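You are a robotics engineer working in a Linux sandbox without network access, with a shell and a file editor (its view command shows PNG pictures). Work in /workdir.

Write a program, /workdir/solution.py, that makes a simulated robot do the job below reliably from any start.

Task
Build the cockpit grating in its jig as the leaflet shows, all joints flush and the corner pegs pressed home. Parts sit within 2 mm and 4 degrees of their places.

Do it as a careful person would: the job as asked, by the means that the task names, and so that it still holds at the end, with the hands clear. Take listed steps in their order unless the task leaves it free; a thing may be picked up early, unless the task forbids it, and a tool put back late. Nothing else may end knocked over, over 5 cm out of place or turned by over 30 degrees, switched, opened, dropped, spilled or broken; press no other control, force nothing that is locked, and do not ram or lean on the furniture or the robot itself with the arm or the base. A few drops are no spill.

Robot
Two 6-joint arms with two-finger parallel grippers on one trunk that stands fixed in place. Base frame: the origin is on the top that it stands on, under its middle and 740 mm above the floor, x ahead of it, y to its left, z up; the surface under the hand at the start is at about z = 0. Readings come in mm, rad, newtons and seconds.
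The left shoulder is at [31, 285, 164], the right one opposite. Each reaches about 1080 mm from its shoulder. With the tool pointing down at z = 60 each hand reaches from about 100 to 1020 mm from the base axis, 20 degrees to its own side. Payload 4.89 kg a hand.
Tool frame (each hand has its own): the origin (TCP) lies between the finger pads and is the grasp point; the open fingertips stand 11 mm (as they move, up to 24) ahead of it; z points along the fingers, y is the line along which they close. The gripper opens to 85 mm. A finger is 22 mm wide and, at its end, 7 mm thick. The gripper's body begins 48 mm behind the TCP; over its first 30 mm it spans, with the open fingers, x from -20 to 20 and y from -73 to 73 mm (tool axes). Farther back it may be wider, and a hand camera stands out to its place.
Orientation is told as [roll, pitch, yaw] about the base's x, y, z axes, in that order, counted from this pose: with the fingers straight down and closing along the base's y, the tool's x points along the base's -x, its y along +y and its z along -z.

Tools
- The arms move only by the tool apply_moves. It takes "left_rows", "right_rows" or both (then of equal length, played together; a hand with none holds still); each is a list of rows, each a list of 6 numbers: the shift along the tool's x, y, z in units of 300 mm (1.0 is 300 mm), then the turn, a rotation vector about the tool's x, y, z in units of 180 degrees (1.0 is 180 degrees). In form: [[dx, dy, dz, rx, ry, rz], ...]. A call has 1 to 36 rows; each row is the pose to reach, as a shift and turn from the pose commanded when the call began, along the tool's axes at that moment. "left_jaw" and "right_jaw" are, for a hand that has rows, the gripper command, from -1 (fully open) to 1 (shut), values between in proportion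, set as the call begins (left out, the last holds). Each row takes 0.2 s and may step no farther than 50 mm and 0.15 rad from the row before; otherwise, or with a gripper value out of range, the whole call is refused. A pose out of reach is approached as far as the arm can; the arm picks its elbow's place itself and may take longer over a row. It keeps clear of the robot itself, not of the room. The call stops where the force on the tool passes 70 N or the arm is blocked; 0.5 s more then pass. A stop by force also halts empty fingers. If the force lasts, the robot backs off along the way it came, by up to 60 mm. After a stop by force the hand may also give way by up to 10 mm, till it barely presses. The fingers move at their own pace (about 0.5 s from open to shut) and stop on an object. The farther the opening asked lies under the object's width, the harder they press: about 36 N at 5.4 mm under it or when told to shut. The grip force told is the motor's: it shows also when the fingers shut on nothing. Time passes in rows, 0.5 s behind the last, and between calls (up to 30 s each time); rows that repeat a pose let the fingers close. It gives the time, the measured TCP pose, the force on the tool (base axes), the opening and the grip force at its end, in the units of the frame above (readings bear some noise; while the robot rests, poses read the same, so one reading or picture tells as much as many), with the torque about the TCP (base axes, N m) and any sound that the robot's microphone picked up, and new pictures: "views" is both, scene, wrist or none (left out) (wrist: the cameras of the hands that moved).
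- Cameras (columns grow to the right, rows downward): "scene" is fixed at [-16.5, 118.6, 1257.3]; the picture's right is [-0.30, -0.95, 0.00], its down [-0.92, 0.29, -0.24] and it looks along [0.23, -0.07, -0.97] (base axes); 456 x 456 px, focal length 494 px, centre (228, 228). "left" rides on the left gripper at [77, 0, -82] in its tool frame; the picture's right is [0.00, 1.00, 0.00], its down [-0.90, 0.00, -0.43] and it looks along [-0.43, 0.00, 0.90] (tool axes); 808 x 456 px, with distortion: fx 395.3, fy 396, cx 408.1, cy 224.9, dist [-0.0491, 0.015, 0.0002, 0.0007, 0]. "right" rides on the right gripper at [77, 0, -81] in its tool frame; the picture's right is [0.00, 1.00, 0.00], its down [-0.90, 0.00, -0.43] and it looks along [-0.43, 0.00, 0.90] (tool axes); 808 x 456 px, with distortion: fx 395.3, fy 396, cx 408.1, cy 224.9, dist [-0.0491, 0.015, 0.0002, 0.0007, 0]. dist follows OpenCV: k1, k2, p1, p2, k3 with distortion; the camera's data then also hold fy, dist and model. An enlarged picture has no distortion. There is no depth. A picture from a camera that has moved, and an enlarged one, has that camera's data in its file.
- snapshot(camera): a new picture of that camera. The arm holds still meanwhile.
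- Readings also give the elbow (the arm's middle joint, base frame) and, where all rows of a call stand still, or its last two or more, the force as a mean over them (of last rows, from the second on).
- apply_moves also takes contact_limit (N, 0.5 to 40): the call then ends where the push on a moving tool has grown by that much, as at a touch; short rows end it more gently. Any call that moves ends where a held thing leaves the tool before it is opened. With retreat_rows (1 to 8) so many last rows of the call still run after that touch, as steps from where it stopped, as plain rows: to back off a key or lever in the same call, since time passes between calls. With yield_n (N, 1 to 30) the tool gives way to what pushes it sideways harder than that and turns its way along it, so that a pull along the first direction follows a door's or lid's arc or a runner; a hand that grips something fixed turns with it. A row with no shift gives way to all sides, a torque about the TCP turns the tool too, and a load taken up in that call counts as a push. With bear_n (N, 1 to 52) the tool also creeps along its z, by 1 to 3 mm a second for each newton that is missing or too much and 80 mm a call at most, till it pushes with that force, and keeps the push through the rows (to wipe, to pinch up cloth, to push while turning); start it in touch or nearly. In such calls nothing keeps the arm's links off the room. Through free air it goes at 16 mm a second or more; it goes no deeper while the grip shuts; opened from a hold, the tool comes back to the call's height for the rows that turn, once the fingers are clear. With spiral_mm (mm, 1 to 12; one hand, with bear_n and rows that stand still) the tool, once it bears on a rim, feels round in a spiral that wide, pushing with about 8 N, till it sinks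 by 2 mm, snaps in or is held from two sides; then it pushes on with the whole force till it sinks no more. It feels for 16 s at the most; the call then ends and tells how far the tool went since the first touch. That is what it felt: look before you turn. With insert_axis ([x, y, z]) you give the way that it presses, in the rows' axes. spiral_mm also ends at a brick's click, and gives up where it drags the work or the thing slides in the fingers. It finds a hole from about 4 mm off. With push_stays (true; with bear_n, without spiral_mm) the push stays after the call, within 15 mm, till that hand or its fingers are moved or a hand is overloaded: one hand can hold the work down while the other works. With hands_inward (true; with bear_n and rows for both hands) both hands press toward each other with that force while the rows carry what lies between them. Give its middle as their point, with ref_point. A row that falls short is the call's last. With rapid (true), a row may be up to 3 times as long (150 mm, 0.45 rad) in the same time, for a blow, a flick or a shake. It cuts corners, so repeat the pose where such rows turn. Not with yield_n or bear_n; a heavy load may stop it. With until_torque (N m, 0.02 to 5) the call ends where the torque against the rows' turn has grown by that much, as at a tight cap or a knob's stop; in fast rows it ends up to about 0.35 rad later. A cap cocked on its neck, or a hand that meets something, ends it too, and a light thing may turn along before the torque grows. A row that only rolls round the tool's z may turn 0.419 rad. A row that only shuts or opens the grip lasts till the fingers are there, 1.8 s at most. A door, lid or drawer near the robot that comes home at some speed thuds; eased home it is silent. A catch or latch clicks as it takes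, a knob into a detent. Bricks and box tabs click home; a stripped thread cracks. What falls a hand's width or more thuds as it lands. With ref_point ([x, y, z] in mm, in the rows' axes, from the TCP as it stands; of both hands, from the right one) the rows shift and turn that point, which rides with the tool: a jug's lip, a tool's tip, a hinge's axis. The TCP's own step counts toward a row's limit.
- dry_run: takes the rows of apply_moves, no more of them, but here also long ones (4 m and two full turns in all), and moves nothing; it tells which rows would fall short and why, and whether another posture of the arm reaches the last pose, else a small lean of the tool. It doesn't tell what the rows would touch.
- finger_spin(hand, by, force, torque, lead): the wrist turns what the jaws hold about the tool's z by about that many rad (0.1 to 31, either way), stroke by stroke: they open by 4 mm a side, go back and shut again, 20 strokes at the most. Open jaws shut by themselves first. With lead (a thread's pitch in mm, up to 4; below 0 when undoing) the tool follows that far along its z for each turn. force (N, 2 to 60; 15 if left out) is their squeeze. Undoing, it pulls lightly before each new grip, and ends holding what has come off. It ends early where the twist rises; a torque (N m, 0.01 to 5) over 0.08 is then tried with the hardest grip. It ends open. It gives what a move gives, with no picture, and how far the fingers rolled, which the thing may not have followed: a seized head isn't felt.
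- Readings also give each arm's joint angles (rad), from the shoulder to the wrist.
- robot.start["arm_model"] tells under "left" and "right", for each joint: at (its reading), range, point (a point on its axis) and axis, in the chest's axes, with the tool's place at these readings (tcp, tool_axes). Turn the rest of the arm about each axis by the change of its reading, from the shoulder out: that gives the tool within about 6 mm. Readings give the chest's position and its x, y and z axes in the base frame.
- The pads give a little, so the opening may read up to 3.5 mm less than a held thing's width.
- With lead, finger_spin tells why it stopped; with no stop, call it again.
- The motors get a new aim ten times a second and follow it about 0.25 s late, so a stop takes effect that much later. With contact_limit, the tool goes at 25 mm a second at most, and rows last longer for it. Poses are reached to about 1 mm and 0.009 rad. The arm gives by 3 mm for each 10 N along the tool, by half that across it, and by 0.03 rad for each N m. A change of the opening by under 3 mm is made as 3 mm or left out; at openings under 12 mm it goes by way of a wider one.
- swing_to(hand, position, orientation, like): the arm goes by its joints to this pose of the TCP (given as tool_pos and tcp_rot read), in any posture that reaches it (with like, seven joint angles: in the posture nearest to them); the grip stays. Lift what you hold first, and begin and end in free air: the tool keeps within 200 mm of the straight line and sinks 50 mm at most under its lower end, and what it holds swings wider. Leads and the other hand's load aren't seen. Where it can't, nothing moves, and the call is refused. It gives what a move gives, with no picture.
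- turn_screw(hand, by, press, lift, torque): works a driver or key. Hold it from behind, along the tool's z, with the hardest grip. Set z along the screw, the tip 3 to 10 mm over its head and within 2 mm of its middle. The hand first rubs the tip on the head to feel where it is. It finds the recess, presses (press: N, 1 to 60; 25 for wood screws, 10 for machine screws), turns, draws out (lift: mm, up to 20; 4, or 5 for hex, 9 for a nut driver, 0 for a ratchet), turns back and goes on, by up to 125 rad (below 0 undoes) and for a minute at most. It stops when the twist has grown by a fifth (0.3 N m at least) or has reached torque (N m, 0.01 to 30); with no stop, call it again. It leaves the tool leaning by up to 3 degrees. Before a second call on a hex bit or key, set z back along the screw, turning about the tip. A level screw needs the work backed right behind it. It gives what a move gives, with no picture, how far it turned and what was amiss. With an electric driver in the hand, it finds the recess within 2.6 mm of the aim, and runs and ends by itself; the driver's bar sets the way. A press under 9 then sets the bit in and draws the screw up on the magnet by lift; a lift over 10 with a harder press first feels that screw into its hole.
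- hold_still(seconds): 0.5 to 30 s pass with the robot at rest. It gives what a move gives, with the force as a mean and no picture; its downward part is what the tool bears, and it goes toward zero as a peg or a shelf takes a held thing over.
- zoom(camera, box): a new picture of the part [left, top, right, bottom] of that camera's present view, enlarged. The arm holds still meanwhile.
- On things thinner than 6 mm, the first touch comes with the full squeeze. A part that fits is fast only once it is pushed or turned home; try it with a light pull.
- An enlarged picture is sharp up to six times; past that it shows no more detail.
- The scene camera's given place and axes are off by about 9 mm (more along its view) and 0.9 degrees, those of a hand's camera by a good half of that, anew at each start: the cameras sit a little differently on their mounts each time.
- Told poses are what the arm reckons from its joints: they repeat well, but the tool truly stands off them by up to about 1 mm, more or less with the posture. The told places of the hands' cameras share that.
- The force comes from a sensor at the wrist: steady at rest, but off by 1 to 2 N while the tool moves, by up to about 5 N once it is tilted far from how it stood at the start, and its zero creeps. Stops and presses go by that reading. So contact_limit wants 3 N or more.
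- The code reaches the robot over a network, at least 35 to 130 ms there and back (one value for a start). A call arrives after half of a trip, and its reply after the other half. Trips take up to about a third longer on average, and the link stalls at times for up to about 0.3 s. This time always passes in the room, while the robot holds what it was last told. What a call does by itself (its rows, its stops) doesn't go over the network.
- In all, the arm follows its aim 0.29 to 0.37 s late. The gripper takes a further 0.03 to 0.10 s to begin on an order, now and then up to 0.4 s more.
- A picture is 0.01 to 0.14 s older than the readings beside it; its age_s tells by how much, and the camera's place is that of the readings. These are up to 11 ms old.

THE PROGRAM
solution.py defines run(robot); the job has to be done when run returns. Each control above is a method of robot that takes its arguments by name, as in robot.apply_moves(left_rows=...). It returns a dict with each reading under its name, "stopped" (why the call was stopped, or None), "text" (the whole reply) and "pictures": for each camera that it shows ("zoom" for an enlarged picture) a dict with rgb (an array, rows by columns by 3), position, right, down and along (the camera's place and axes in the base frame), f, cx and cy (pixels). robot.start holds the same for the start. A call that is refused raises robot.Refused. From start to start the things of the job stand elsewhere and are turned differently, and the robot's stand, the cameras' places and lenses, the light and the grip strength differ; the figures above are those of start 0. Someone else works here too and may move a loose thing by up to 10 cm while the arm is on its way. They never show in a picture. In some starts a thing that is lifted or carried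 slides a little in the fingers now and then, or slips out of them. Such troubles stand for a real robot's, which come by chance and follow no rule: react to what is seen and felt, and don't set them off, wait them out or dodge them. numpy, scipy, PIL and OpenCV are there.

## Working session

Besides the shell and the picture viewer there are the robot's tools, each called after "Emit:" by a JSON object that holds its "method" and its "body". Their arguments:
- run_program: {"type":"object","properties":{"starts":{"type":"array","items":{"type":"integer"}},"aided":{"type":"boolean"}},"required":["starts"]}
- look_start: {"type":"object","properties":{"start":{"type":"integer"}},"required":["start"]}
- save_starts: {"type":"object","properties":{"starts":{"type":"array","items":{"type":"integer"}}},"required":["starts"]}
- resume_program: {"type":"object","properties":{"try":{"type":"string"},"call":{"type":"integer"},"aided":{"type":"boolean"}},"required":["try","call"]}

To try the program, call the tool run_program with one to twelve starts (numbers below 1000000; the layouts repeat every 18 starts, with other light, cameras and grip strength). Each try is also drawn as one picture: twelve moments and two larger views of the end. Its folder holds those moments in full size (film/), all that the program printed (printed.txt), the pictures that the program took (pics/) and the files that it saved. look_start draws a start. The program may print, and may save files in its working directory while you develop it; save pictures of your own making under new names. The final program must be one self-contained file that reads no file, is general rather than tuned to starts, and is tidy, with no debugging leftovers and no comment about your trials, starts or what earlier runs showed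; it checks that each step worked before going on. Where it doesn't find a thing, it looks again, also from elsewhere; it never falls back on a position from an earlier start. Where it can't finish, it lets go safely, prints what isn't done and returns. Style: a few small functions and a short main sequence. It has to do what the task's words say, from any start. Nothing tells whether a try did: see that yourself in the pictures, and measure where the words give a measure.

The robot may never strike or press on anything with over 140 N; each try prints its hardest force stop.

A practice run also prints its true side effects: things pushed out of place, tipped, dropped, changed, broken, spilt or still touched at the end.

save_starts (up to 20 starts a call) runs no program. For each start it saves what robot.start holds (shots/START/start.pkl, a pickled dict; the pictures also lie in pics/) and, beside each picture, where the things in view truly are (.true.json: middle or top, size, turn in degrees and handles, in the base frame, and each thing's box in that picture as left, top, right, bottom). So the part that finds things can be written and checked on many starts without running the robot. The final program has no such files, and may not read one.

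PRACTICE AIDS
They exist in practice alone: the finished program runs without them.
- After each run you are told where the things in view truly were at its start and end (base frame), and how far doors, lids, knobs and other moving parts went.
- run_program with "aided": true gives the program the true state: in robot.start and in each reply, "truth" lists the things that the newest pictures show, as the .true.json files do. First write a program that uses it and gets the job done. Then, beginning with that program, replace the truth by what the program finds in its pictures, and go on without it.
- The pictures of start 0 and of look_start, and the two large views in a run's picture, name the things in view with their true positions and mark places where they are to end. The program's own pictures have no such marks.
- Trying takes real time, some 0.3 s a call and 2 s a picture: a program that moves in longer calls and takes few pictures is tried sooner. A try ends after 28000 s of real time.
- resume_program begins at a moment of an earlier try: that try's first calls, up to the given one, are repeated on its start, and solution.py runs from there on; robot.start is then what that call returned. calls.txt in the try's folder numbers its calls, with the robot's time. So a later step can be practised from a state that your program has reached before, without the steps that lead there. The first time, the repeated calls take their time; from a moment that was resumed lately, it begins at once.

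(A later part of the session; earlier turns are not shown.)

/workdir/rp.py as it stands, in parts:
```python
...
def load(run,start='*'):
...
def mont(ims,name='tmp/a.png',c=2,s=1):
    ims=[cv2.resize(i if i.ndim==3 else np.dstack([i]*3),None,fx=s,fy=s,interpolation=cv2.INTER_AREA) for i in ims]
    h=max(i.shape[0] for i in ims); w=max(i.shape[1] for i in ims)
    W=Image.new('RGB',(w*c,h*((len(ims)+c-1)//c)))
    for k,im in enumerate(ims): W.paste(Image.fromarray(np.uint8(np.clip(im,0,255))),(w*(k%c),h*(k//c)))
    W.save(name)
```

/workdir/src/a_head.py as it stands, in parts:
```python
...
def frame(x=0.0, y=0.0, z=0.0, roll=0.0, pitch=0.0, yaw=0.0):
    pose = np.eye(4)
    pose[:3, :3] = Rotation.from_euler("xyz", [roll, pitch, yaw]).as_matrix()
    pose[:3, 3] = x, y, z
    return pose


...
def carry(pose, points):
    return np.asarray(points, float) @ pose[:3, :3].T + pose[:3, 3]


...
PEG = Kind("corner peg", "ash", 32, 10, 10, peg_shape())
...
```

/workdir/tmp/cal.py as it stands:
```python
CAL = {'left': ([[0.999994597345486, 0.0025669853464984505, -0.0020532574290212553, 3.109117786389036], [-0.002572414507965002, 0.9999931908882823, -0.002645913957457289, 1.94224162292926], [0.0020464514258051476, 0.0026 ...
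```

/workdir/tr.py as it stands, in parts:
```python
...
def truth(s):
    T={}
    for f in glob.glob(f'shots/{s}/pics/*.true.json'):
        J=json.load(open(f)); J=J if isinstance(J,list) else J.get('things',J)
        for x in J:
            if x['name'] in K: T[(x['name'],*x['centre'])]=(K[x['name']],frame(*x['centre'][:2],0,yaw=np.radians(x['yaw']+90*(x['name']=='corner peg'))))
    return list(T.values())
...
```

```bash
cd /workdir && cat src/e_bar.py src/f_job.py src/dev.py src/x_res.py
```

```text
# ---------------------------------------------------------------- taking and carrying a part

CARRY_HEIGHT = 55.0  # of a carried part's underside
PEG_PITCH = -0.38  # a lying peg is taken aslant, so that the hand can stand it up

# a part's pose where it lies, in the hand, and where it is to go
Plan = namedtuple("Plan", "arm kind part held slot")


def is_long(kind):
    return kind.length > 200


def holds(kind):
    """Poses of a part in the hand. One of its ends is in the camera's view, and the fingers
    stay above the bars that it is to cross."""
    tips = reach_of_tips(kind.width)
    if kind is PEG:
        return [frame(-11, 0, -tips, pitch=-PEG_PITCH) @ frame(kind.length / 2 + 2, 0, -0.7)]
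    depth = 15 if is_long(kind) else 6
    return [frame(kind.length / 2 - end, 0, depth - kind.height - tips)
            for end in (68, 39, kind.length - 38, 13)]


def settings(arm, kind, slot):
    """The poses in which an arm can bring a part to a slot, for the part is symmetric."""
    if kind is not PEG:
        return [slot, slot @ FLIP]
    middle = carry(slot, [0, 0, kind.height / 2])
    outward = np.arctan2(*(middle[:2] - arm.base)[::-1])
    return [frame(*middle, 0, np.pi / 2, yaw) @ frame(z=-kind.height / 2)
            for yaw in np.radians([90, -90, 120, -120]) if np.cos(yaw - outward) > -0.3]


def route(plan):
    """The hand's poses that carry the part from where it is to over its slot. It turns only
    abreast of the jig, midway between the robot and the leaflet."""
    lifted, over = (above(pose, max(15, CARRY_HEIGHT - heights(plan.kind, pose).min()))
                    for pose in (plan.part, plan.slot))
    abreast = [frame(x=plan.arm.jig[0, 3] - pose[0, 3]) @ pose for pose in (lifted, over)]
    return [pose @ inv(plan.held) for pose in (lifted, *abreast, over)]


def crowding(sight, part, along, across):
    """The share of a grid of points round a part at which something else lies on the mat."""
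    view, kind = sight.view, sight.kind
    taken = (view.likeness("mat") < 0.5) & ~view.cover(sight.pose, kind.shape) & view.clear("mat")
    points = [(x, y, kind.height / 2) for x in along for y in across]
    return sample(taken, view.pixels(part, points)).mean()


def choose(bench, sight, slots, shunned):
    """The best plan within reach, to one of the slots: pairs of an arm and a pose. It grips
    away from the shunned spots, which were tried before."""
    def crowd(plan):
        beside = plan.kind.width / 2 + np.arange(3, 14, 2)
        return crowding(sight, plan.part, np.arange(-12, 13, 4) - plan.held[0, 3], [*beside, *-beside])

    def cost(plan):
        grip, seat = (plan.arm.unwound(pose @ inv(plan.held)) for pose in (plan.part, plan.slot))
        return (20 * crowd(plan) + abs(plan.held[0, 3]) / 40 + (plan.arm is not sight.view.arm) / 2
                + abs(grip[5]) / 10 + abs(grip[5] - seat[5]) / 15
                + 3 * sum(norm(grip[:2] - spot) < 6 for spot in shunned))

    ways = (sight.kind, sight.pose), (rolled(sight.kind, 2 * sight.kind.roll), sight.pose @ FLIP)
    plans = [Plan(arm, kind, part, held, slot)
             for arm, slot in slots for kind, part in ways for held in holds(kind)]
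    for plan in sorted(plans, key=cost):
        arm, grip = bench.use(plan.arm), plan.part @ inv(plan.held)
        if arm.reaches(arm.aloft(), arm.aloft(grip), grip, *route(plan), plan.slot @ inv(plan.held),
                       pivot=plan.held[:3, 3]):
            P(" plan", arm.name, plan.part, plan.held[0, 3], "crowd", crowd(plan), "slot yaw", numbers(plan.slot @ inv(plan.held))[5])  #D
            shunned.append(grip[:2, 3])
            return plan
    raise Trouble("neither arm reaches it")


def take(plan):
    """Grips the part. Gives the plan with the part's pose and hold as they came out."""
    arm, kind, part = plan.arm, plan.kind, plan.part
    grip = part @ inv(plan.held)
    arm.go(arm.aloft(), arm.aloft(grip), above(grip, 45),
           opening=kind.width + (8 if on_the_mat(part) else 14))
    match = fit([arm.look()], kind, part, ON_THE_MAT, (12, 6, 3, 2))
    P(" hover", inv(part) @ match.pose, quality(match), agrees(match), len(LOG) - 1)  #D
    if agrees(match):
        part = above(match.pose, part[2, 3] - match.pose[2, 3])
    elif on_the_mat(part):
        raise Trouble("it is no longer where it was seen")
    grip = part @ inv(plan.held)
    arm.trim(above(grip, 18 if is_long(kind) else 11))
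    arm.sink(arm.pose[2, 3] - grip[2, 3], 6)
    held = inv(arm.pose) @ part
    P(" sunk", inv(plan.held) @ held)  #D
    if arm.pose[2, 3] - grip[2, 3] > (10 if is_long(kind) else 2):
        raise Trouble("the fingers find no room beside it")
    held = frame(held[0, 3], 0, held[2, 3], pitch=numbers(held)[4])
    arm.plan = plan._replace(part=arm.pose @ held, held=held)
    arm.go(opening=0)
    arm.go()
    P(" grip", arm.opening, arm.force)  #D
    if not kind.width - 3.5 < arm.opening < kind.width + 1.2:
        let_go(arm)
        raise Trouble("the fingers did not close on it")
    return arm.plan


def haul(plan):
    plan.arm.go(*route(plan), pivot=plan.held[:3, 3], step=35)


def holding(arm):
    return arm.plan is not None and arm.opening > 5


def let_go(arm):
    """Opens the fingers and rises. The part is to be looked for where it was held."""
    plan, arm.plan = arm.plan, None
    arm.bench.last_seen = [arm.pose @ plan.held]
    arm.go(opening=max(arm.opening, plan.kind.width) + 8)
    arm.go(above(arm.aim, 45))


def set_down(plan):
    """Carries the part to a slot on the mat and leaves it there."""
    haul(plan)
    plan.arm.go(above(plan.slot @ inv(plan.held), 15))
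    plan.arm.sink(20)
    let_go(plan.arm)


def put_back(arm):
    """Empties a hand: a part that it still holds goes back to where it lay, or else straight down."""
    if holding(arm):
        try:
            set_down(arm.plan._replace(part=arm.pose @ arm.plan.held, slot=arm.plan.part))
        except Trouble:
            if holding(arm):
                arm.sink(100)
    if arm.plan:
        let_go(arm)


# ---------------------------------------------------------------- righting a fallen bar

def spare_place(bench, near):
    """The nearest place abreast of the jig that has room to roll a bar over."""
    bench.survey()
    x = bench.arms[0].jig[0, 3]
    bare = (plan_view(bench.views, "mat", frame(x - 150, -900), (60, 360), 5) > 0.5).mean(axis=1)
    lanes = 5 * np.flatnonzero(np.convolve(bare > 0.95, np.ones(33), "same") == 33) - 900
    if not len(lanes):
        raise Trouble("the mat has no room to spare")
    return frame(x, min(lanes, key=lambda y: abs(y - near[1, 3])))


def tip_over(arm, kind, part):
    """Rolls a bar onto the face at its +y, as one rolls a pencil under a fingertip."""
    edge = part @ frame(20, kind.width / 2)
    yaw = (numbers(part)[5] + np.pi / 2) % np.pi - np.pi / 2
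    tips = [carry(edge @ frame(roll=-turn), [0, -5.5, kind.height]) for turn in np.linspace(0, 1.2, 10)]
    arc = [frame(*tip + 7 * part[:3, 1] + [0, 0, reach_of_tips(0)], yaw=yaw) for tip in tips]
    arm.go(arm.aloft(), arm.aloft(arc[0]), above(arc[0], 20), opening=0)
    arm.trim(above(arc[0], 6))
    if not arm.sink(10, 4):
        raise Trouble("it is no longer where it was seen")
    pressed = arm.pose[2, 3] - arc[0][2, 3] - 3.5
    arm.go(*(above(pose, pressed) for pose in arc))
    arm.go(above(arm.aim, 45))


def set_right(bench, sight, shunned):
    """Rolls a bar toward its proper face, or first takes it to where there is room for that."""
    kind = sight.kind
    for part in {1: [sight.pose], 2: [sight.pose, sight.pose @ FLIP], 3: [sight.pose @ FLIP]}[kind.roll]:
        ahead = np.arange(-kind.width / 2 - 8, kind.width / 2 + 45, 3)
        crowd = crowding(sight, part, np.arange(-kind.length / 2, kind.length / 2, 4), ahead)
        P(" roll room", crowd)  #D
        if on_the_mat(part) and crowd < 0.01:
            return tip_over(sight.view.arm, kind, part)
    spare = spare_place(bench, sight.pose)
    P(" spare", spare)  #D
    slots = [(arm, slot) for arm in bench.arms for slot in (spare, spare @ FLIP)]
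    set_down(take(choose(bench, sight, slots, shunned)))


# ---------------------------------------------------------------- building

IN_THE_HAND = np.array([5, 1.5, 1, 0.005, 0.015, 0.008])


def aim(plan):
    """Looks how the part sits in the hand, just over its slot. Gives the hand's pose that seats it."""
    arm, kind = plan.arm, plan.kind
    near = above(plan.slot, 28) if kind is PEG else above(plan.slot, 24) @ frame(x=-12)
    view = arm.look(near @ inv(plan.held))
    if not holding(arm):
        raise Trouble("it has slipped out of the fingers")
    match = fit([view], kind, arm.pose @ plan.held, IN_THE_HAND,
                (8, 5, 3, 2) if kind is PEG else (30, 12, 5, 3, 2))
    P(" inhand", inv(arm.pose @ plan.held) @ match.pose, quality(match), agrees(match), len(match.errors), view.no)  #D
    return plan.slot @ inv(inv(arm.pose) @ match.pose if quality(match) > 0.4 else plan.held)


def lay(arm, kind, seat):
    """Lowers a bar into its slot. Gives whether it went in."""
    arm.go(above(seat, 24))
    arm.trim(above(seat, 10 if is_long(kind) else 13))
    P(" above", inv(seat) @ arm.pose)  #D
    arm.sink(14)
    P(" laid", inv(seat) @ arm.pose)  #D
    return arm.pose[2, 3] - seat[2, 3] < (4 if is_long(kind) else 8.8)


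def stick(arm, kind, seat):
    """Pushes a peg into its hole as far as it goes lightly. Gives whether it went in."""
    arm.trim(above(seat, 21))
    P(" above", arm.pose[:3, 3] - seat[:3, 3])  #D
    arm.bear(12)
    for search_round in ({}, {"spiral_mm": 3}):
        arm.bear(12, **search_round)
        P(" stuck", arm.pose[:3, 3] - seat[:3, 3], arm.force)  #D
        if arm.pose[2, 3] - seat[2, 3] < 8:
            return True
    return False


def insert(plan):
    """Carries a part to its slot, starts it there and lets it go."""
    haul(plan)
    for _ in range(2):
        seat = aim(plan)
        if (stick if plan.kind is PEG else lay)(plan.arm, plan.kind, seat):
            return let_go(plan.arm)
        plan.arm.go(above(plan.arm.aim, 20))
    raise Trouble("it does not go into its place")


def press(arm, kind, place):
    """Presses a part home with the shut fingers, and feels that it stands no higher than it should."""
    ends = (-100, 100) if is_long(kind) else (-60, 60)
    points = [(-kind.length / 2, 0, kind.height / 2)] if kind is PEG else [(x, 0, 20) for x in ends]
    for point in carry(arm.jig @ place, points):
        top = frame(*point + [0, 0, reach_of_tips(0)], yaw=numbers(arm.aim)[5])
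        arm.go(above(top, 22), opening=0)
        arm.sink(28, 4 if kind is PEG else 8)
        P(" press", arm.pose[2, 3] - top[2, 3])  #D
        for force in (32, 45) if kind is PEG else (15,):
            if arm.pose[2, 3] - top[2, 3] > (0 if kind is PEG else 1.5):
                arm.bear(force)
                P("  bear", arm.pose[2, 3] - top[2, 3], arm.force, "snap" in arm.text)  #D
        proud = arm.pose[2, 3] - top[2, 3]
        arm.go(above(top, 22))
        if not -4 < proud < (0.3 if kind is PEG else 1.5):
            raise Trouble(f"it stands {proud:.0f} mm off its proper height")


def seated(sight, place):
    """Whether a bar that is seen already lies in its slot."""
    slot = inv(sight.view.arm.jig @ place) @ sight.pose
    return np.abs(carry(slot, [(-100, 0, 0), (100, 0, 0)])[:, 1:]).max() < 3 and abs(slot[0, 3]) < 5


def build(bench, kind, place):
    """Fetches a part and sets it home at its place. Where a step fails, it finds the part anew."""
    bench.last_seen, shunned = [], []
    for _ in range(12):
        try:
            sight = locate(bench, kind)
            arm = sight.view.arm
            if sight.kind.roll:
                set_right(bench, sight, shunned)
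                continue
            if not seated(sight, place):
                slots = [(a, slot) for a in bench.arms for slot in settings(a, kind, a.jig @ place)]
                plan = take(choose(bench, sight, slots, shunned))
                arm = plan.arm
                insert(plan)
            press(arm, kind, place)
            bench.built.append((kind, place))
            return
        except Trouble as trouble:
            print(f"{kind.name}: {trouble}")
            P("TROUBLE", trouble, len(LOG), [a.text[:12] for a in bench.arms])  #D
            for arm in bench.arms:
                put_back(arm)
    raise Failure(f"the {kind.name} can't be set in its place")


def prepare(bench):
    """Draws the hands back from the leaflet, and finds the jig with both."""
    for arm in bench.arms:
        x, y = arm.pose[:2, 3]
        arm.go(frame(min(x, 500), arm.side * max(arm.side * y, 100), 330))
    bench.survey()
    for arm in reversed(bench.arms):
        find_jig(bench, arm)


def run(robot):
    bench = Bench(robot)
    try:
        prepare(bench)
        for kind, place in LEAFLET:
            P(kind.name, place[:2, 3])  #D
            build(bench, kind, place)
        print("The grating is built.")
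    except (Trouble, Failure) as reason:
        missing = ", ".join(kind.name for kind, _ in LEAFLET[len(bench.built):])
        print(f"Stopped, as {reason}. Not built in: {missing}.")
    for arm in bench.arms:
        with suppress(Trouble):
            put_back(arm)
            arm.park()

import pickle as _pk, time as _tm
np.set_printoptions(suppress=True, precision=3, linewidth=170)
LOG = []
_OUT = open('dbg.txt', 'w')
def P(*a):
    print(*[(numbers(x) * [1, 1, 1, 57.3, 57.3, 57.3]).round(1) if isinstance(x, np.ndarray) and x.shape == (4, 4)
            else round(float(x), 2) if isinstance(x, (float, np.floating)) else x for x in a], file=_OUT, flush=True)
_vi = View.__init__
def _init(self, arm, picture):
    _vi(self, arm, picture)
    import sys
    self.no = len(LOG)
    who = [sys._getframe(k).f_code.co_name for k in (2, 3)]
    LOG.append(dict(pic=picture, name=arm.name, hand=arm.pose, opening=arm.opening, who=who, arm=arm,
                    jig=arm.jig, err=arm.mount_error, built=len(arm.bench.built)))
View.__init__ = _init
_run = run
def run(robot):
    t = _tm.time()
    try:
        _run(robot)
    finally:
        for e in LOG:
            a = e.pop('arm'); e.update(mount_error=a.mount_error, mat_tint=a.mat_tint, jig=a.jig, base=a.base)
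        _pk.dump(LOG, open('log.pkl', 'wb'))
        print('real', round(_tm.time() - t), 'pics', len(LOG))

def mk(robot, cal, built=0):
    robot.start.setdefault("arm_model", {"left": {"point": [[60., 420., 0]]}, "right": {"point": [[60., -420., 0]]}})
    bench = Bench(robot)
    bench.built += LEAFLET[:built]
    for a in bench.arms:
        a.mount_error, a.mat_tint, a.jig = (np.array(x) for x in cal[a.name])
    return bench
```

```bash
cd /workdir && cat rp.py tr.py cal.py; ls tmp | head -80; python3 -c "
from tr import *
import pprint
t=truth(5)
pprint.pprint(t)
" | head -60
```

```text
import pickle, glob, types, numpy as np, cv2, sys
from PIL import Image
exec(''.join(open(f).read() for f in sorted(glob.glob('/workdir/src/[a-m]_*.py'))))
np.set_printoptions(suppress=True, precision=3, linewidth=170)
def P(*a): print(*[(numbers(x)*[1,1,1,57.3,57.3,57.3]).round(1) if isinstance(x,np.ndarray) and x.shape==(4,4) else round(float(x),2) if isinstance(x,(float,np.floating)) else x for x in a])
def load(run,start='*'):
    d=glob.glob(f'/workdir/runs/{run:03d}_start{start}')[0]
    L=pickle.load(open(d+'/log.pkl','rb')); arms={}; V=[]
    for e in L:
        a=arms.setdefault(e['name'],types.SimpleNamespace(name=e['name'],mount_error=e['mount_error'],mat_tint=e['mat_tint'],jig=e['jig'],base=e['base']))
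        a=types.SimpleNamespace(**vars(a)); a.bench=types.SimpleNamespace(built=LEAFLET[:e.get('built',0)]); a.pose,a.opening=e['hand'],e['opening']
        v=View(a,e['pic']); v.no=len(V); v.who=e['who']; v.e=e
        p=e['pic']; v.rgb=cv2.undistort(p['rgb'],v.lens,np.asarray(p['dist'],float)) if 'dist' in p else p['rgb']; V.append(v)
    return V
def draw(v,fits=(),mask=True):
    im=v.rgb.copy()
    if mask:
        c,_=cv2.findContours(np.uint8(v.clear(fits[0].kind.colour if fits else 'mat')),cv2.RETR_LIST,cv2.CHAIN_APPROX_NONE); cv2.drawContours(im,c,-1,(0,120,255),1)
    for _,pose,pts,err in fits:
        ok=err<2.2
        if len(pts):
            for u,o in zip(v.pixels(pose,pts),ok): cv2.circle(im,(int(u[0]*16),int(u[1]*16)),14,(0,255,0) if o else (255,0,255),-1,cv2.LINE_AA,4)
    return im
def mont(ims,name='tmp/a.png',c=2,s=1):
    ims=[cv2.resize(i if i.ndim==3 else np.dstack([i]*3),None,fx=s,fy=s,interpolation=cv2.INTER_AREA) for i in ims]
    h=max(i.shape[0] for i in ims); w=max(i.shape[1] for i in ims)
    W=Image.new('RGB',(w*c,h*((len(ims)+c-1)//c)))
    for k,im in enumerate(ims): W.paste(Image.fromarray(np.uint8(np.clip(im,0,255))),(w*(k%c),h*(k//c)))
    W.save(name)
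from rp import *
import re,json
K={'long frame rail':LONG_RAIL,'long batten':LONG_BATTEN,'short frame rail':SHORT_RAIL,'short batten':SHORT_BATTEN,'ash batten':ASH_BATTEN,'corner peg':PEG}
def truth(s):
    T={}
    for f in glob.glob(f'shots/{s}/pics/*.true.json'):
        J=json.load(open(f)); J=J if isinstance(J,list) else J.get('things',J)
        for x in J:
            if x['name'] in K: T[(x['name'],*x['centre'])]=(K[x['name']],frame(*x['centre'][:2],0,yaw=np.radians(x['yaw']+90*(x['name']=='corner peg'))))
    return list(T.values())
if __name__=='__main__':
  for run,s in [(17,0),(9,14)]+[(20,k) for k in range(1,7)]:
    V=load(run,s)[:8]
    for nm in ('left','right'):
        W=[v for v in V if v.arm.name==nm]; out={}
        for k,p in truth(s):
            if k is PEG: continue
            for v in W:
                m=cv2.erode(np.uint8(v.cover(p,[box(0,0,k.length-30,4,19,20)])&v.clear()),np.ones((1,1)))>0
                if m.sum()>100: out.setdefault(k.colour,[]).append(np.r_[np.median(v.tint[m],0)-v.arm.mat_tint,np.median(v.light[m])/100])
        v=W[0]
        print(s,nm[0],np.round(v.arm.mat_tint,2),{c:np.median(o,0).round(2).tolist() for c,o in sorted(out.items())})
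import pickle,glob,sys
d=glob.glob(f'/workdir/runs/{int(sys.argv[1]):03d}_start{sys.argv[2] if len(sys.argv)>2 else "*"}')[0]
L=pickle.load(open(d+'/log.pkl','rb'))
print('CAL =',{e['name']:(e['mount_error'].tolist(),e['mat_tint'].tolist(),e['jig'].tolist()) for e in L})
if len(sys.argv)>3:  # call number of picture no
    print('call',[l for l in open(d+'/calls.txt') if 'snapshot' in l][int(sys.argv[3])],file=sys.stderr)
a.png
b.png
cal.py
cal0.pkl
lay.py
m0.png
m1.png
m2.png
t1.py
x.py
[(Kind(name='long frame rail', colour='mahogany', length=278, width=28, height=20, shape=[array([[-139.,  -14.,    0.],
       [-139.,   14.,    0.],
       [ 139.,  -14.,    0.],
       [ 139.,   14.,    0.],
       [-139.,  -14.,   10.],
       [-139.,   14.,   10.],
       [ 139.,  -14.,   10.],
       [ 139.,   14.,   10.],
       [-139.,  -14.,   10.],
       [-139.,   14.,   10.],
       [ 139.,  -14.,   10.],
       [ 139.,   14.,   10.]]), array([[-110.7,  -14. ,   10. ],
       [-110.7,   14. ,   10. ],
       [ -89.3,  -14. ,   10. ],
       [ -89.3,   14. ,   10. ],
       [-110.7,  -14. ,   19.2],
       [-110.7,   14. ,   19.2],
       [ -89.3,  -14. ,   19.2],
       [ -89.3,   14. ,   19.2],
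       [-109.9,  -13.2,   20. ],
       [-109.9,   13.2,   20. ],
       [ -90.1,  -13.2,   20. ],
       [ -90.1,   13.2,   20. ]]), array([[-70.7, -14. ,  10. ],
       [-70.7,  14. ,  10. ],
       [-49.3, -14. ,  10. ],
       [-49.3,  14. ,  10. ],
       [-70.7, -14. ,  19.2],
       [-70.7,  14. ,  19.2],
       [-49.3, -14. ,  19.2],
       [-49.3,  14. ,  19.2],
       [-69.9, -13.2,  20. ],
       [-69.9,  13.2,  20. ],
       [-50.1, -13.2,  20. ],
       [-50.1,  13.2,  20. ]]), array([[-30.7, -14. ,  10. ],
       [-30.7,  14. ,  10. ],
       [ -9.3, -14. ,  10. ],
       [ -9.3,  14. ,  10. ],
       [-30.7, -14. ,  19.2],
       [-30.7,  14. ,  19.2],
       [ -9.3, -14. ,  19.2],
       [ -9.3,  14. ,  19.2],
       [-29.9, -13.2,  20. ],
       [-29.9,  13.2,  20. ],
       [-10.1, -13.2,  20. ],
       [-10.1,  13.2,  20. ]]), array([[  9.3, -14. ,  10. ],
       [  9.3,  14. ,  10. ],
       [ 30.7, -14. ,  10. ],
       [ 30.7,  14. ,  10. ],
       [  9.3, -14. ,  19.2],
       [  9.3,  14. ,  19.2],
       [ 30.7, -14. ,  19.2],
       [ 30.7,  14. ,  19.2],
       [ 10.1, -13.2,  20. ],
       [ 10.1,  13.2,  20. ],
       [ 29.9, -13.2,  20. ],
       [ 29.9,  13.2,  20. ]]), array([[ 49.3, -14. ,  10. ],
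       [ 49.3,  14. ,  10. ],
       [ 70.7, -14. ,  10. ],
       [ 70.7,  14. ,  10. ],
       [ 49.3, -14. ,  19.2],Traceback (most recent call last):
  File "<string>", line 5, in <module>
    pprint.pprint(t)
    ~~~~~~~~~~~~~^^^
    printer.pprint(object)
    ~~~~~~~~~~~~~~^^^^^^^^
    self._format(object, self._stream, 0, 0, {}, 0)
    ~~~~~~~~~~~~^^^^^^^^^^^^^^^^^^^^^^^^^^^^^^^^^^^
    p(self, object, stream, indent, allowance, context, level + 1)
    ~^^^^^^^^^^^^^^^^^^^^^^^^^^^^^^^^^^^^^^^^^^^^^^^^^^^^^^^^^^^^^
    self._format_items(object, stream, indent, allowance + 1,
    ~~~~~~~~~~~~~~~~~~^^^^^^^^^^^^^^^^^^^^^^^^^^^^^^^^^^^^^^^
                       context, level)
                       ^^^^^^^^^^^^^^^
    self._format(ent, stream, indent,
    ~~~~~~~~~~~~^^^^^^^^^^^^^^^^^^^^^
                 allowance if last else 1,
                 ^^^^^^^^^^^^^^^^^^^^^^^^^
                 context, level)
                 ^^^^^^^^^^^^^^^
    p(self, object, stream, indent, allowance, context, level + 1)
    ~^^^^^^^^^^^^^^^^^^^^^^^^^^^^^^^^^^^^^^^^^^^^^^^^^^^^^^^^^^^^^
    self._format_items(object, stream, indent, allowance + len(endchar),
    ~~~~~~~~~~~~~~~~~~^^^^^^^^^^^^^^^^^^^^^^^^^^^^^^^^^^^^^^^^^^^^^^^^^^
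                       context, level)
                       ^^^^^^^^^^^^^^^
    self._format(ent, stream, indent,
    ~~~~~~~~~~~~^^^^^^^^^^^^^^^^^^^^^
                 allowance if last else 1,
                 ^^^^^^^^^^^^^^^^^^^^^^^^^
                 context, level)
                 ^^^^^^^^^^^^^^^
    stream.write(rep)
    ~~~~~~~~~~~~^^^^^
BrokenPipeError: [Errno 32] Broken pipe
```

View /workdir/start0/pics/000_scene.png

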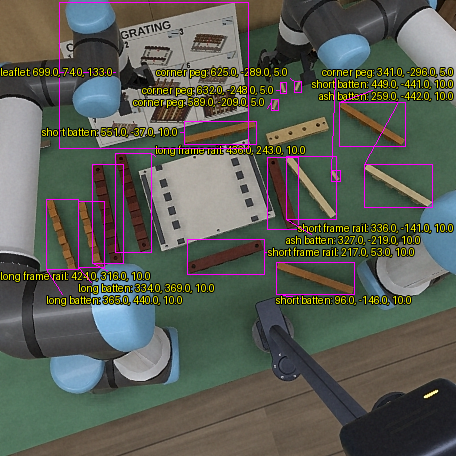

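```bash
cd /workdir && cat tmp/lay.py; python3 - <<'E'
import json,glob
names=set()
for s in range(18):
    T={}
    for f in glob.glob(f'shots/{s}/pics/*.true.json'):
        J=json.load(open(f)); J=J if isinstance(J,list) else J.get('things',J)
        for x in J:
            T[(x['name'],*x['centre'])]=x
            names.add(x['name'])
    if s==0:
        for x in T.values():
            if x['name'] not in ('long frame rail','long batten','short frame rail','short batten','ash batten'): print({k:v for k,v in x.items() if k!='box'})
print(names)
E
```

```text
from tr import *
import matplotlib
{'name': 'corner peg', 'centre': [341.0, -296.0, 5.0], 'size': [10.0, 10.0, 32.0], 'yaw': 104.0, 'tilt': 90, 'foot_top_z': [0.0, 10.0]}
{'name': 'corner peg', 'centre': [589.0, -209.0, 5.0], 'size': [10.0, 10.0, 32.0], 'yaw': 51.0, 'tilt': 90, 'foot_top_z': [0.0, 10.0]}
{'name': 'corner peg', 'centre': [632.0, -248.0, 5.0], 'size': [10.0, 10.0, 32.0], 'yaw': -88.0, 'tilt': 90, 'foot_top_z': [0.0, 10.0]}
{'name': 'corner peg', 'centre': [625.0, -289.0, 5.0], 'size': [10.0, 10.0, 32.0], 'yaw': -132.0, 'tilt': 90, 'foot_top_z': [0.0, 10.0]}
{'name': 'leaflet', 'centre': [699.0, 74.0, 133.0], 'size': [420.0, 193.0, 265.0], 'yaw': -93.0, 'tilt': 0, 'foot_top_z': [0.0, 265.0]}
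{'leaflet', 'long batten', 'bar clamp', 'long frame rail', 'short frame rail', 'ash batten', 'corner peg', 'short batten'}
```

```bash
cd /workdir && cat > tmp/lay.py <<'E'
from tr import *
import json
def things(s):
    T={}
    for f in glob.glob(f'shots/{s}/pics/*.true.json'):
        J=json.load(open(f)); J=J if isinstance(J,list) else J.get('things',J)
        for x in J: T[(x['name'],*x['centre'])]=x
    return list(T.values())
ims=[]
S=0.3
def px(p): return np.int32(np.round(np.c_[(900-p[:,1])*S,(850-p[:,0])*S]))
for s in range(18):
    im=np.full((int(950*S),int(1800*S),3),255,np.uint8)
    for k,p in truth(s):
        c={'mahogany':(120,0,0),'teak':(200,120,0),'ash':(0,0,255)}[k.colour]
        q=carry(p,[(a*k.length/2,b*k.width/2,0) for a,b in ((1,1),(1,-1),(-1,-1),(-1,1))])
        cv2.fillConvexPoly(im,px(q),c)
        if k is PEG: cv2.circle(im,tuple(px(p[None,:3,3])[0].tolist()),8,(255,0,255),1)
    for x in things(s):
        if x['name'] in('leaflet','bar clamp'):
            p=frame(*x['centre'][:2],0,yaw=np.radians(x['yaw']))
            q=carry(p,[(a*x['size'][0]/2,b*x['size'][1]/2,0) for a,b in ((1,1),(1,-1),(-1,-1),(-1,1))])
            cv2.polylines(im,[px(q)],True,(0,0,0))
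    for y in (420,-420):
        cv2.circle(im,tuple(px(np.array([[60,y]]))[0].tolist()),int(75*S),(0,0,0),1)
        cv2.circle(im,tuple(px(np.array([[60,y]]))[0].tolist()),int(250*S),(0,200,0),1)
    cv2.circle(im,tuple(px(np.array([[0,0]]))[0].tolist()),int(50*S),(0,0,0),1)
    cv2.putText(im,str(s),(5,20),0,0.7,(0,0,0),2)
    cv2.rectangle(im,(0,0),(im.shape[1]-1,im.shape[0]-1),(0,0,0))
    ims.append(im)
mont(ims,c=3)
E
PYTHONPATH=. python3 tmp/lay.py
```

```text
Traceback (most recent call last):
  File "/workdir/tmp/lay.py", line 1, in <module>
    from tr import *
  File "/workdir/tr.py", line 1, in <module>
    from rp import *
  File "/workdir/rp.py", line 1, in <module>
    import pickle, glob, types, numpy as np, cv2, sys
ModuleNotFoundError: No module named 'cv2'
```

View /workdir/tmp/a.png

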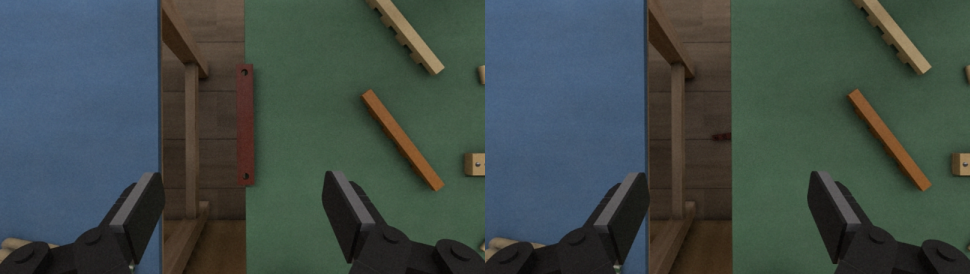

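```bash
cd /workdir && cp tmp/lay.py lay.py && python3 lay.py
```

```text
(no output)
```

View /workdir/tmp/a.png

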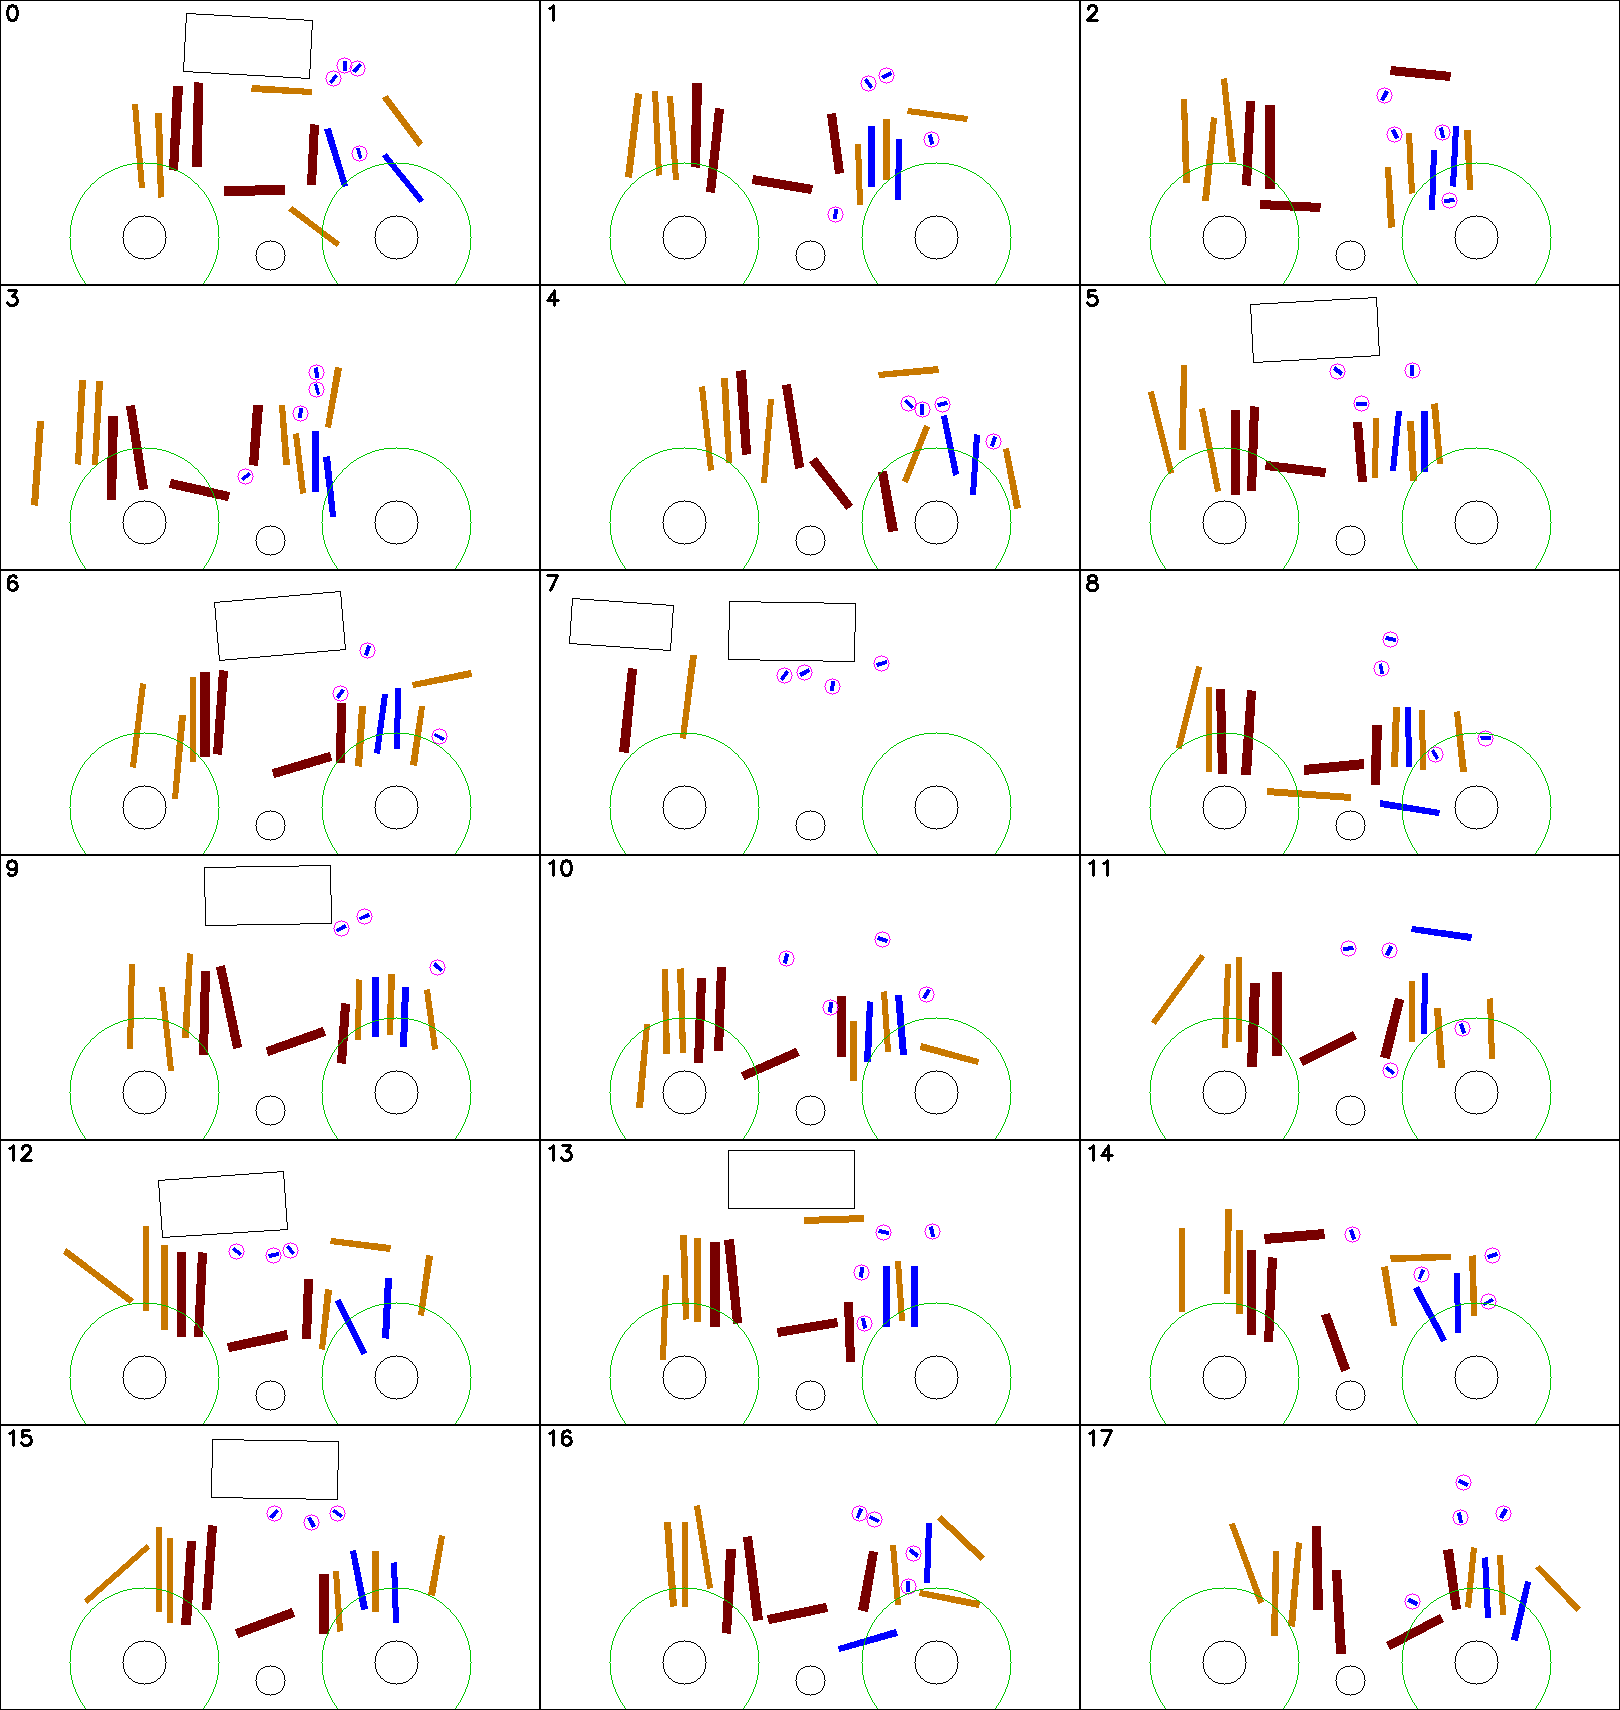

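```bash
cd /workdir && for s in 1 2 3 4 5 6; do echo "== $s"; grep -E "^cal" runs/023_start$s/dbg.txt | cut -c1-110; grep -E "examine" runs/023_start$s/dbg.txt | awk '{printf "%s/%s%s ", $(NF-1), substr($NF,1,1), ($3!=0?"r"$3:"")}'; echo; grep TROUBLE runs/023_start$s/dbg.txt | cut -c1-70 | sed 's/[0-9]\+ \[.*//' | uniq -c; done; grep -h "dry" runs/023_start*/dbg.txt | sed 's/[0-9.]\+/N/g' | cut -c1-140 | sort | uniq -c | sort -rn | head
```

```text
== 1
cal right 4 [ 3.5 -4.7 -7.4] [394.98  99.6   14.89   1.57] 0.49
cal left 4 [ 0.2 -2.   2.6] [394.13  99.49  15.     1.57] 0.46
0.92/T 0.88/T 0.88/T 0.89/T 0.88/T 0.92/T 0.82/T 0.78/T 0.92/T 0.9/T 0.67/T 0.86/T 0.92/T 0.91/T 0.87/T 0.88/T 0.89/T 0.88/T 0.87/T 0.88/T 0.87/T 0.88/T 0.88/T 0.88/T 0.88/T 0.88/T 
      1 TROUBLE it does not go into its place 
      1 TROUBLE it is no longer where it was seen 
     12 TROUBLE neither arm reaches it 
== 2
cal right 4 [-4.   3.1 12. ] [394.37  50.03  14.93   1.57] 0.48
cal left 4 [0.8 3.5 3.2] [394.49  50.32  15.1    1.57] 0.19
0.86/T 0.84/T 0.87/T 0.91/T 0.9/T 0.89/T 0.92/T 0.9/T 0.82/T 0.93/T 0.9/T 0.9/T 0.91/T 0.92/T 0.88/T 0.88/T 0.89/T 0.89/T 0.89/T 0.88/T 0.88/T 0.89/T 0.88/T 0.88/T 0.88/T 0.88/T 0.88/T 0.88/T 
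      2 TROUBLE it does not go into its place 
     12 TROUBLE neither arm reaches it 
== 3
cal right 4 [-1.8  2.2  7.4] [396.27 249.84  14.85   1.57] 0.39
cal left 4 [  0.6  -0.6 -12.2] [395.53 248.9   14.94   1.57] 0.55
0.88/T 0.93/T 0.94/T 0.9/T 0.88/T 0.9/T 0.92/T 0.81/T 0.82/T 0.95/T 0.92/Tr3 0.92/Tr3 0.92/Tr3 0.92/Tr3 0.92/Tr3 0.92/Tr3 0.91/Tr3 0.9/Tr3 0.9/Tr3 0.9/Tr3 0.9/Tr3 
      1 TROUBLE the left arm was held up: stopped in row 6 (left hand): the he
      1 TROUBLE the fingers find no room beside it 
      1 TROUBLE the right arm was held up: stopped in row 5 (right hand): the 
== 4
cal right 4 [ 3.4  1.7 -6.5] [ 395.21 -148.87   14.72    1.57] 0.47
cal left 4 [-1.3  4.5 -6.1] [ 395.91 -149.51   15.      1.57] 0.37
0.9/T 0.91/T 0.88/T 0.93/T 0.91/T 0.93/T 0.9/T 0.66/F 0.84/T 0.65/F 0.64/F 
      1 TROUBLE it does not go into its place 
      1 TROUBLE neither arm reaches it 
== 5
cal right 4 [ 2.8 -2.1 -1.2] [394.01 150.47  15.06   1.57] 0.23
cal left 4 [-2.  -5.9 -3.7] [395.46 150.43  15.04   1.57] 0.34
0.89/T 0.88/T 0.87/T 0.88/T 0.85/T 0.87/T 0.87/T 0.85/T 0.86/T 0.86/T 0.87/T 0.87/T 0.88/T 
     12 TROUBLE the fingers find no room beside it 
== 6
cal right 4 [-0.7  0.1 -7.2] [394.68 -50.48  14.82   1.57] 0.28
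cal left 4 [ 3.3 -0.9  7. ] [394.55 -49.59  15.01   1.57] 0.14
0.89/T 0.89/T 0.93/T 0.91/T 0.95/T 0.87/T 0.85/T 0.86/T 0.92/T 0.91/T 0.93/T 0.93/T 0.89/T 0.43/F 0.88/T 0.89/T 0.43/T 0.52/F 0.49/F 0.48/F 0.53/F 0.46/F 0.47/F 0.56/T 0.5/F 0.43/T 0.47/T 
      1 TROUBLE the fingers find no room beside it 
      1 TROUBLE the fingers did not close on it 
      2 TROUBLE the right arm was held up: out of reach 
     44   dry left  row N, N, N, N (row N: the arm would meet the robot's body; short by N mm and N rad; another posture of the arm rea
     31   dry left  row N, N, N, N (row N: the arm would meet the other arm; short by N mm and N rad; another posture of the arm reache
     28   dry right : row N (row N: the arm would meet the robot's body; short by N mm and N rad; another posture of the arm reaches the l
     25   dry right : row N, N, N (row N: joint N at its end (N is at the shoulder); short by N mm and N rad; no clear posture reach
     25   dry left  row N, N, N, N, N, N (row N: the arm would meet the other arm; short by N mm and N rad; another posture of the arm
     24   dry right : row N, N, N, N, N, N, N, N (row N: the arm would meet the other arm; short by N mm and N rad; another posture of
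     24   dry right : row N, N, N, N, N (row N: the arm would meet the robot's body; short by N mm and N rad; no clear posture reaches t
     24   dry right : row N, N, N, N (row N: the arm would meet the robot's body; short by N mm and N rad; another posture of the arm re
     24   dry left  row N (row N: joint N at its end (N is at the shoulder); short by N mm and N rad; another posture of the arm reache
     22   dry left  row N, N (row N: the arm would meet the robot's body; short by N mm and N rad; another posture of the arm reaches th
```

```bash
cd /workdir && python3 - <<'E'
import pickle,pprint,numpy as np
s=pickle.load(open('shots/0/start.pkl','rb'))
for n in('left','right'):
    m=s['arm_model'][n]
    for k,v in m.items(): print(n,k,np.round(v,2).tolist() if not isinstance(v,str) else v)
E
sed -n '/corner peg/,$p' runs/023_start6/dbg.txt | cut -c1-170 | head -70
```

```text
left at [0.21, 0.15, 0.0, 1.57, 1.73, 1.57, 0.21]
left range [[-2.97, 2.97], [-1.66, 1.95], [0.0, 0.0], [0.03, 2.86], [-1.15, 4.76], [-2.97, 2.97], [-3.05, 3.05]]
left point [[60.0, 420.0, 0.0], [30.6, 285.2, 0.0], [30.6, 285.2, 0.0], [122.0, 399.3, 420.0], [500.4, 316.9, 358.8], [473.3, 192.8, 358.8], [571.0, 171.5, 258.8]]
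left axis [[0.0, 0.0, -1.0], [0.21, 0.98, 0.0], [0.0, 0.0, 0.0], [0.21, 0.98, 0.0], [-0.21, -0.98, 0.0], [0.98, -0.21, -0.0], [0.0, 0.0, 1.0]]
corner peg [120. -85.]
 hints corner peg [ 439. -234.] [  96. -304.] [ 294. -562.] [ 584. -325.] [678. 431.] [617.  -3.]
 examine 64 0 [ 438.3 -232.8   -0.1   -0.1   -0.3  -39.3] 0.89 True
 plan right [ 438.3 -232.8    0.     0.     0.   -39.3] 5.46 crowd 0.0 slot yaw 1.57
 hover [ 1.3 -0.1 -1.2  0.   0.   0.4] 0.82 True 66
 sunk [-0.6  0.1 -1.   0.2  0.2 -0.1]
 grip 9.9 [-1.  -0.3  1. ]
 inhand [ 0.8  1.2  0.6 -0.  -0.4  0.1] 0.64 False 12 67
 above [ 0.624 -0.447 20.671]
 stuck [0.124 0.253 3.671] [-0.3  0.  11.2]
 press 5.88
  bear -1.72 [-2.5 -2.  32.2] True
corner peg [120.  85.]
 hints corner peg [  96. -304.] [ 294. -562.] [ 584. -325.] [678. 431.] [617.  -3.]
 examine 68 0 [ 120.4 -460.7   11.9    0.2    0.2   81. ] 0.43 False
 examine 70 0 [ 293.8 -561.9   -0.6    0.3   -2.3   57.3] 0.88 True
 plan right [ 293.7 -562.1    0.     0.     0.    57.3] 5.46 crowd 0.0 slot yaw 1.57
 hover [ 1.4 -0.4 -1.2  0.   0.   1.3] 0.85 True 72
 sunk [-0.2 -0.3  0.2  0.1  0.   0. ]
 grip 9.9 [-1.2 -0.4  1.1]
 inhand [ 0.1  0.2  0.4 -0.  -0.3 -0. ] 0.59 False 11 73
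 above [ 0.397 -0.13  21.296]
 stuck [0.397 0.17  3.996] [-0.5 -1.1 12.7]
 press 4.08
  bear -2.12 [-1.8 -3.5 30.9] True
corner peg [-130.  -85.]
 hints corner peg [ 584. -325.] [678. 431.] [617.  -3.]
 examine 74 0 [ 583.6 -325.3   -0.2    0.1    0.3   -0.7] 0.89 True
 plan right [ 583.6 -325.3    0.     0.     0.    -0.7] 5.46 crowd 0.0 slot yaw 1.57
 hover [ 1.1  0.2 -1.3  0.   0.   0.4] 0.86 True 76
 sunk [ 0.7 -0.8 -0.2 -0.1 -0.3 -0.2]
 grip 9.9 [-1.3 -0.5  0.6]
 inhand [-1.1  0.7  0.1 -0.  -0.2 -0. ] 0.69 False 12 77
 above [-0.242 -0.528 20.867]
 stuck [-0.142  0.372  4.767] [-1.5 -2.1 11.6]
 press 3.78
  bear -1.52 [-3.7 -1.  32.6] True
corner peg [-130.   85.]
 hints corner peg [678. 431.] [617.  -3.]
 examine 78 0 [603.  -30.3  12.7  -0.4 -12.4 -23.4] 0.43 True
 plan right [603.  -30.3  12.7   0.  -12.4 -23.4] 5.46 crowd 1.0 slot yaw 1.57
 hover [-5.1  0.4 -0.7  0.   0.  -0.4] 0.14 False 80
 sunk [-1.2 -0.4 -8.4 -0.2  0.1 -0.1]
TROUBLE the fingers find no room beside it 81 ['time: 314.1\n', 'time: 810.3\n']
 examine 81 0 [635.2 -48.3  49.3  -0.8  -2.3  79.9] 0.52 False
 hints corner peg
 hints corner peg [  98. -305.] [634. -45.] [686. 544.] [620.  85.] [ 491. -257.] [ 493. -421.]
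 nothing at [  98.5 -305.     0.     0.     0.     0. ] 91
 examine 92 0 [648.7 -26.2  -9.7   0.   -5.5 -36.1] 0.49 False
 examine 94 0 [620.2 -49.4  17.1   0.2  -0.6 -59. ] 0.48 False
 examine 96 0 [ 639.7 -153.8   28.9   -0.6   -0.3   20.7] 0.53 False
 examine 98 0 [ 630.  -165.4   -0.2   -0.8   -2.3   34.3] 0.46 False
 hints corner peg [  96. -306.] [682. 555.] [ 490. -260.] [630. 112.] [621.  77.] [687. 606.]
 examine 108 0 [ 121.  -459.6   14.2   -0.1    1.    81.7] 0.47 False
 examine 110 0 [ 619.6 -157.4   33.8    0.3    2.5  -38.1] 0.56 True
 plan right [ 619.6 -157.4   33.8   -0.     2.5  -38.1] 5.46 crowd 0.85 slot yaw 1.57
 hover [ 1.7 -0.7 -0.7  0.   0.   7.3] 0.23 False 112
 sunk [ 0.5 -0.3 -1.2 -0.4  0.  -0.1]
 grip 0.0 [-1.1 -0.1  0.3]
TROUBLE the fingers did not close on it 113 ['time: 915.0\n', 'time: 959.0\n']
 examine 113 0 [ 632.  -162.6   43.3    0.    -6.5    2.7] 0.5 False
 hints corner peg [630. 112.] [621.  77.] [687. 606.]
  dry left  row 2 (row 2: joint 3 at its end (1 is at the shoulder); short by 21.0 mm and 0.035 rad; no clear posture reaches the last
 examine 115 0 [631.4 -56.3   3.8   0.3  -1.4 -50.4] 0.43 True
  dry left  row 9, 10, 11 (row 9: joint 3 at its end (1 is at the shoulder); short by 19.0 mm and 0.209 rad; no clear posture reaches 
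  dry left  row 9, 10, 11 (row 9: the arm would meet the other arm; short by 12.0 mm and 0.175 rad; no clear posture reaches the last 
  dry left  row 13, 14, 15 (row 13: joint 3 at its end (1 is at the shoulder); short by 33.0 mm and 0.716 rad; no clear posture reache
  dry left  row 13, 14, 15 (row 13: the arm would meet the other arm; short by 4.0 mm and 0.105 rad; no clear posture reaches the last
 plan right [631.3 -56.3   0.    0.    0.  129.6] 5.46 crowd 1.0 slot yaw 2.09
TROUBLE the right arm was held up: out of reach 117 ['time: 982.6\n', 'time: 991.5\n']Traceback (most recent call last):
  File "<stdin>", line 5, in <module>
    return _wrapfunc(a, 'round', decimals=decimals, out=out)
    return _wrapit(obj, method, *args, **kwds)
    result = getattr(arr, method)(*args, **kwds)
numpy._core._exceptions._UFuncOutputCastingError: Cannot cast ufunc 'multiply' output from dtype('float64') to dtype('bool') with casting rule 'same_kind'
```

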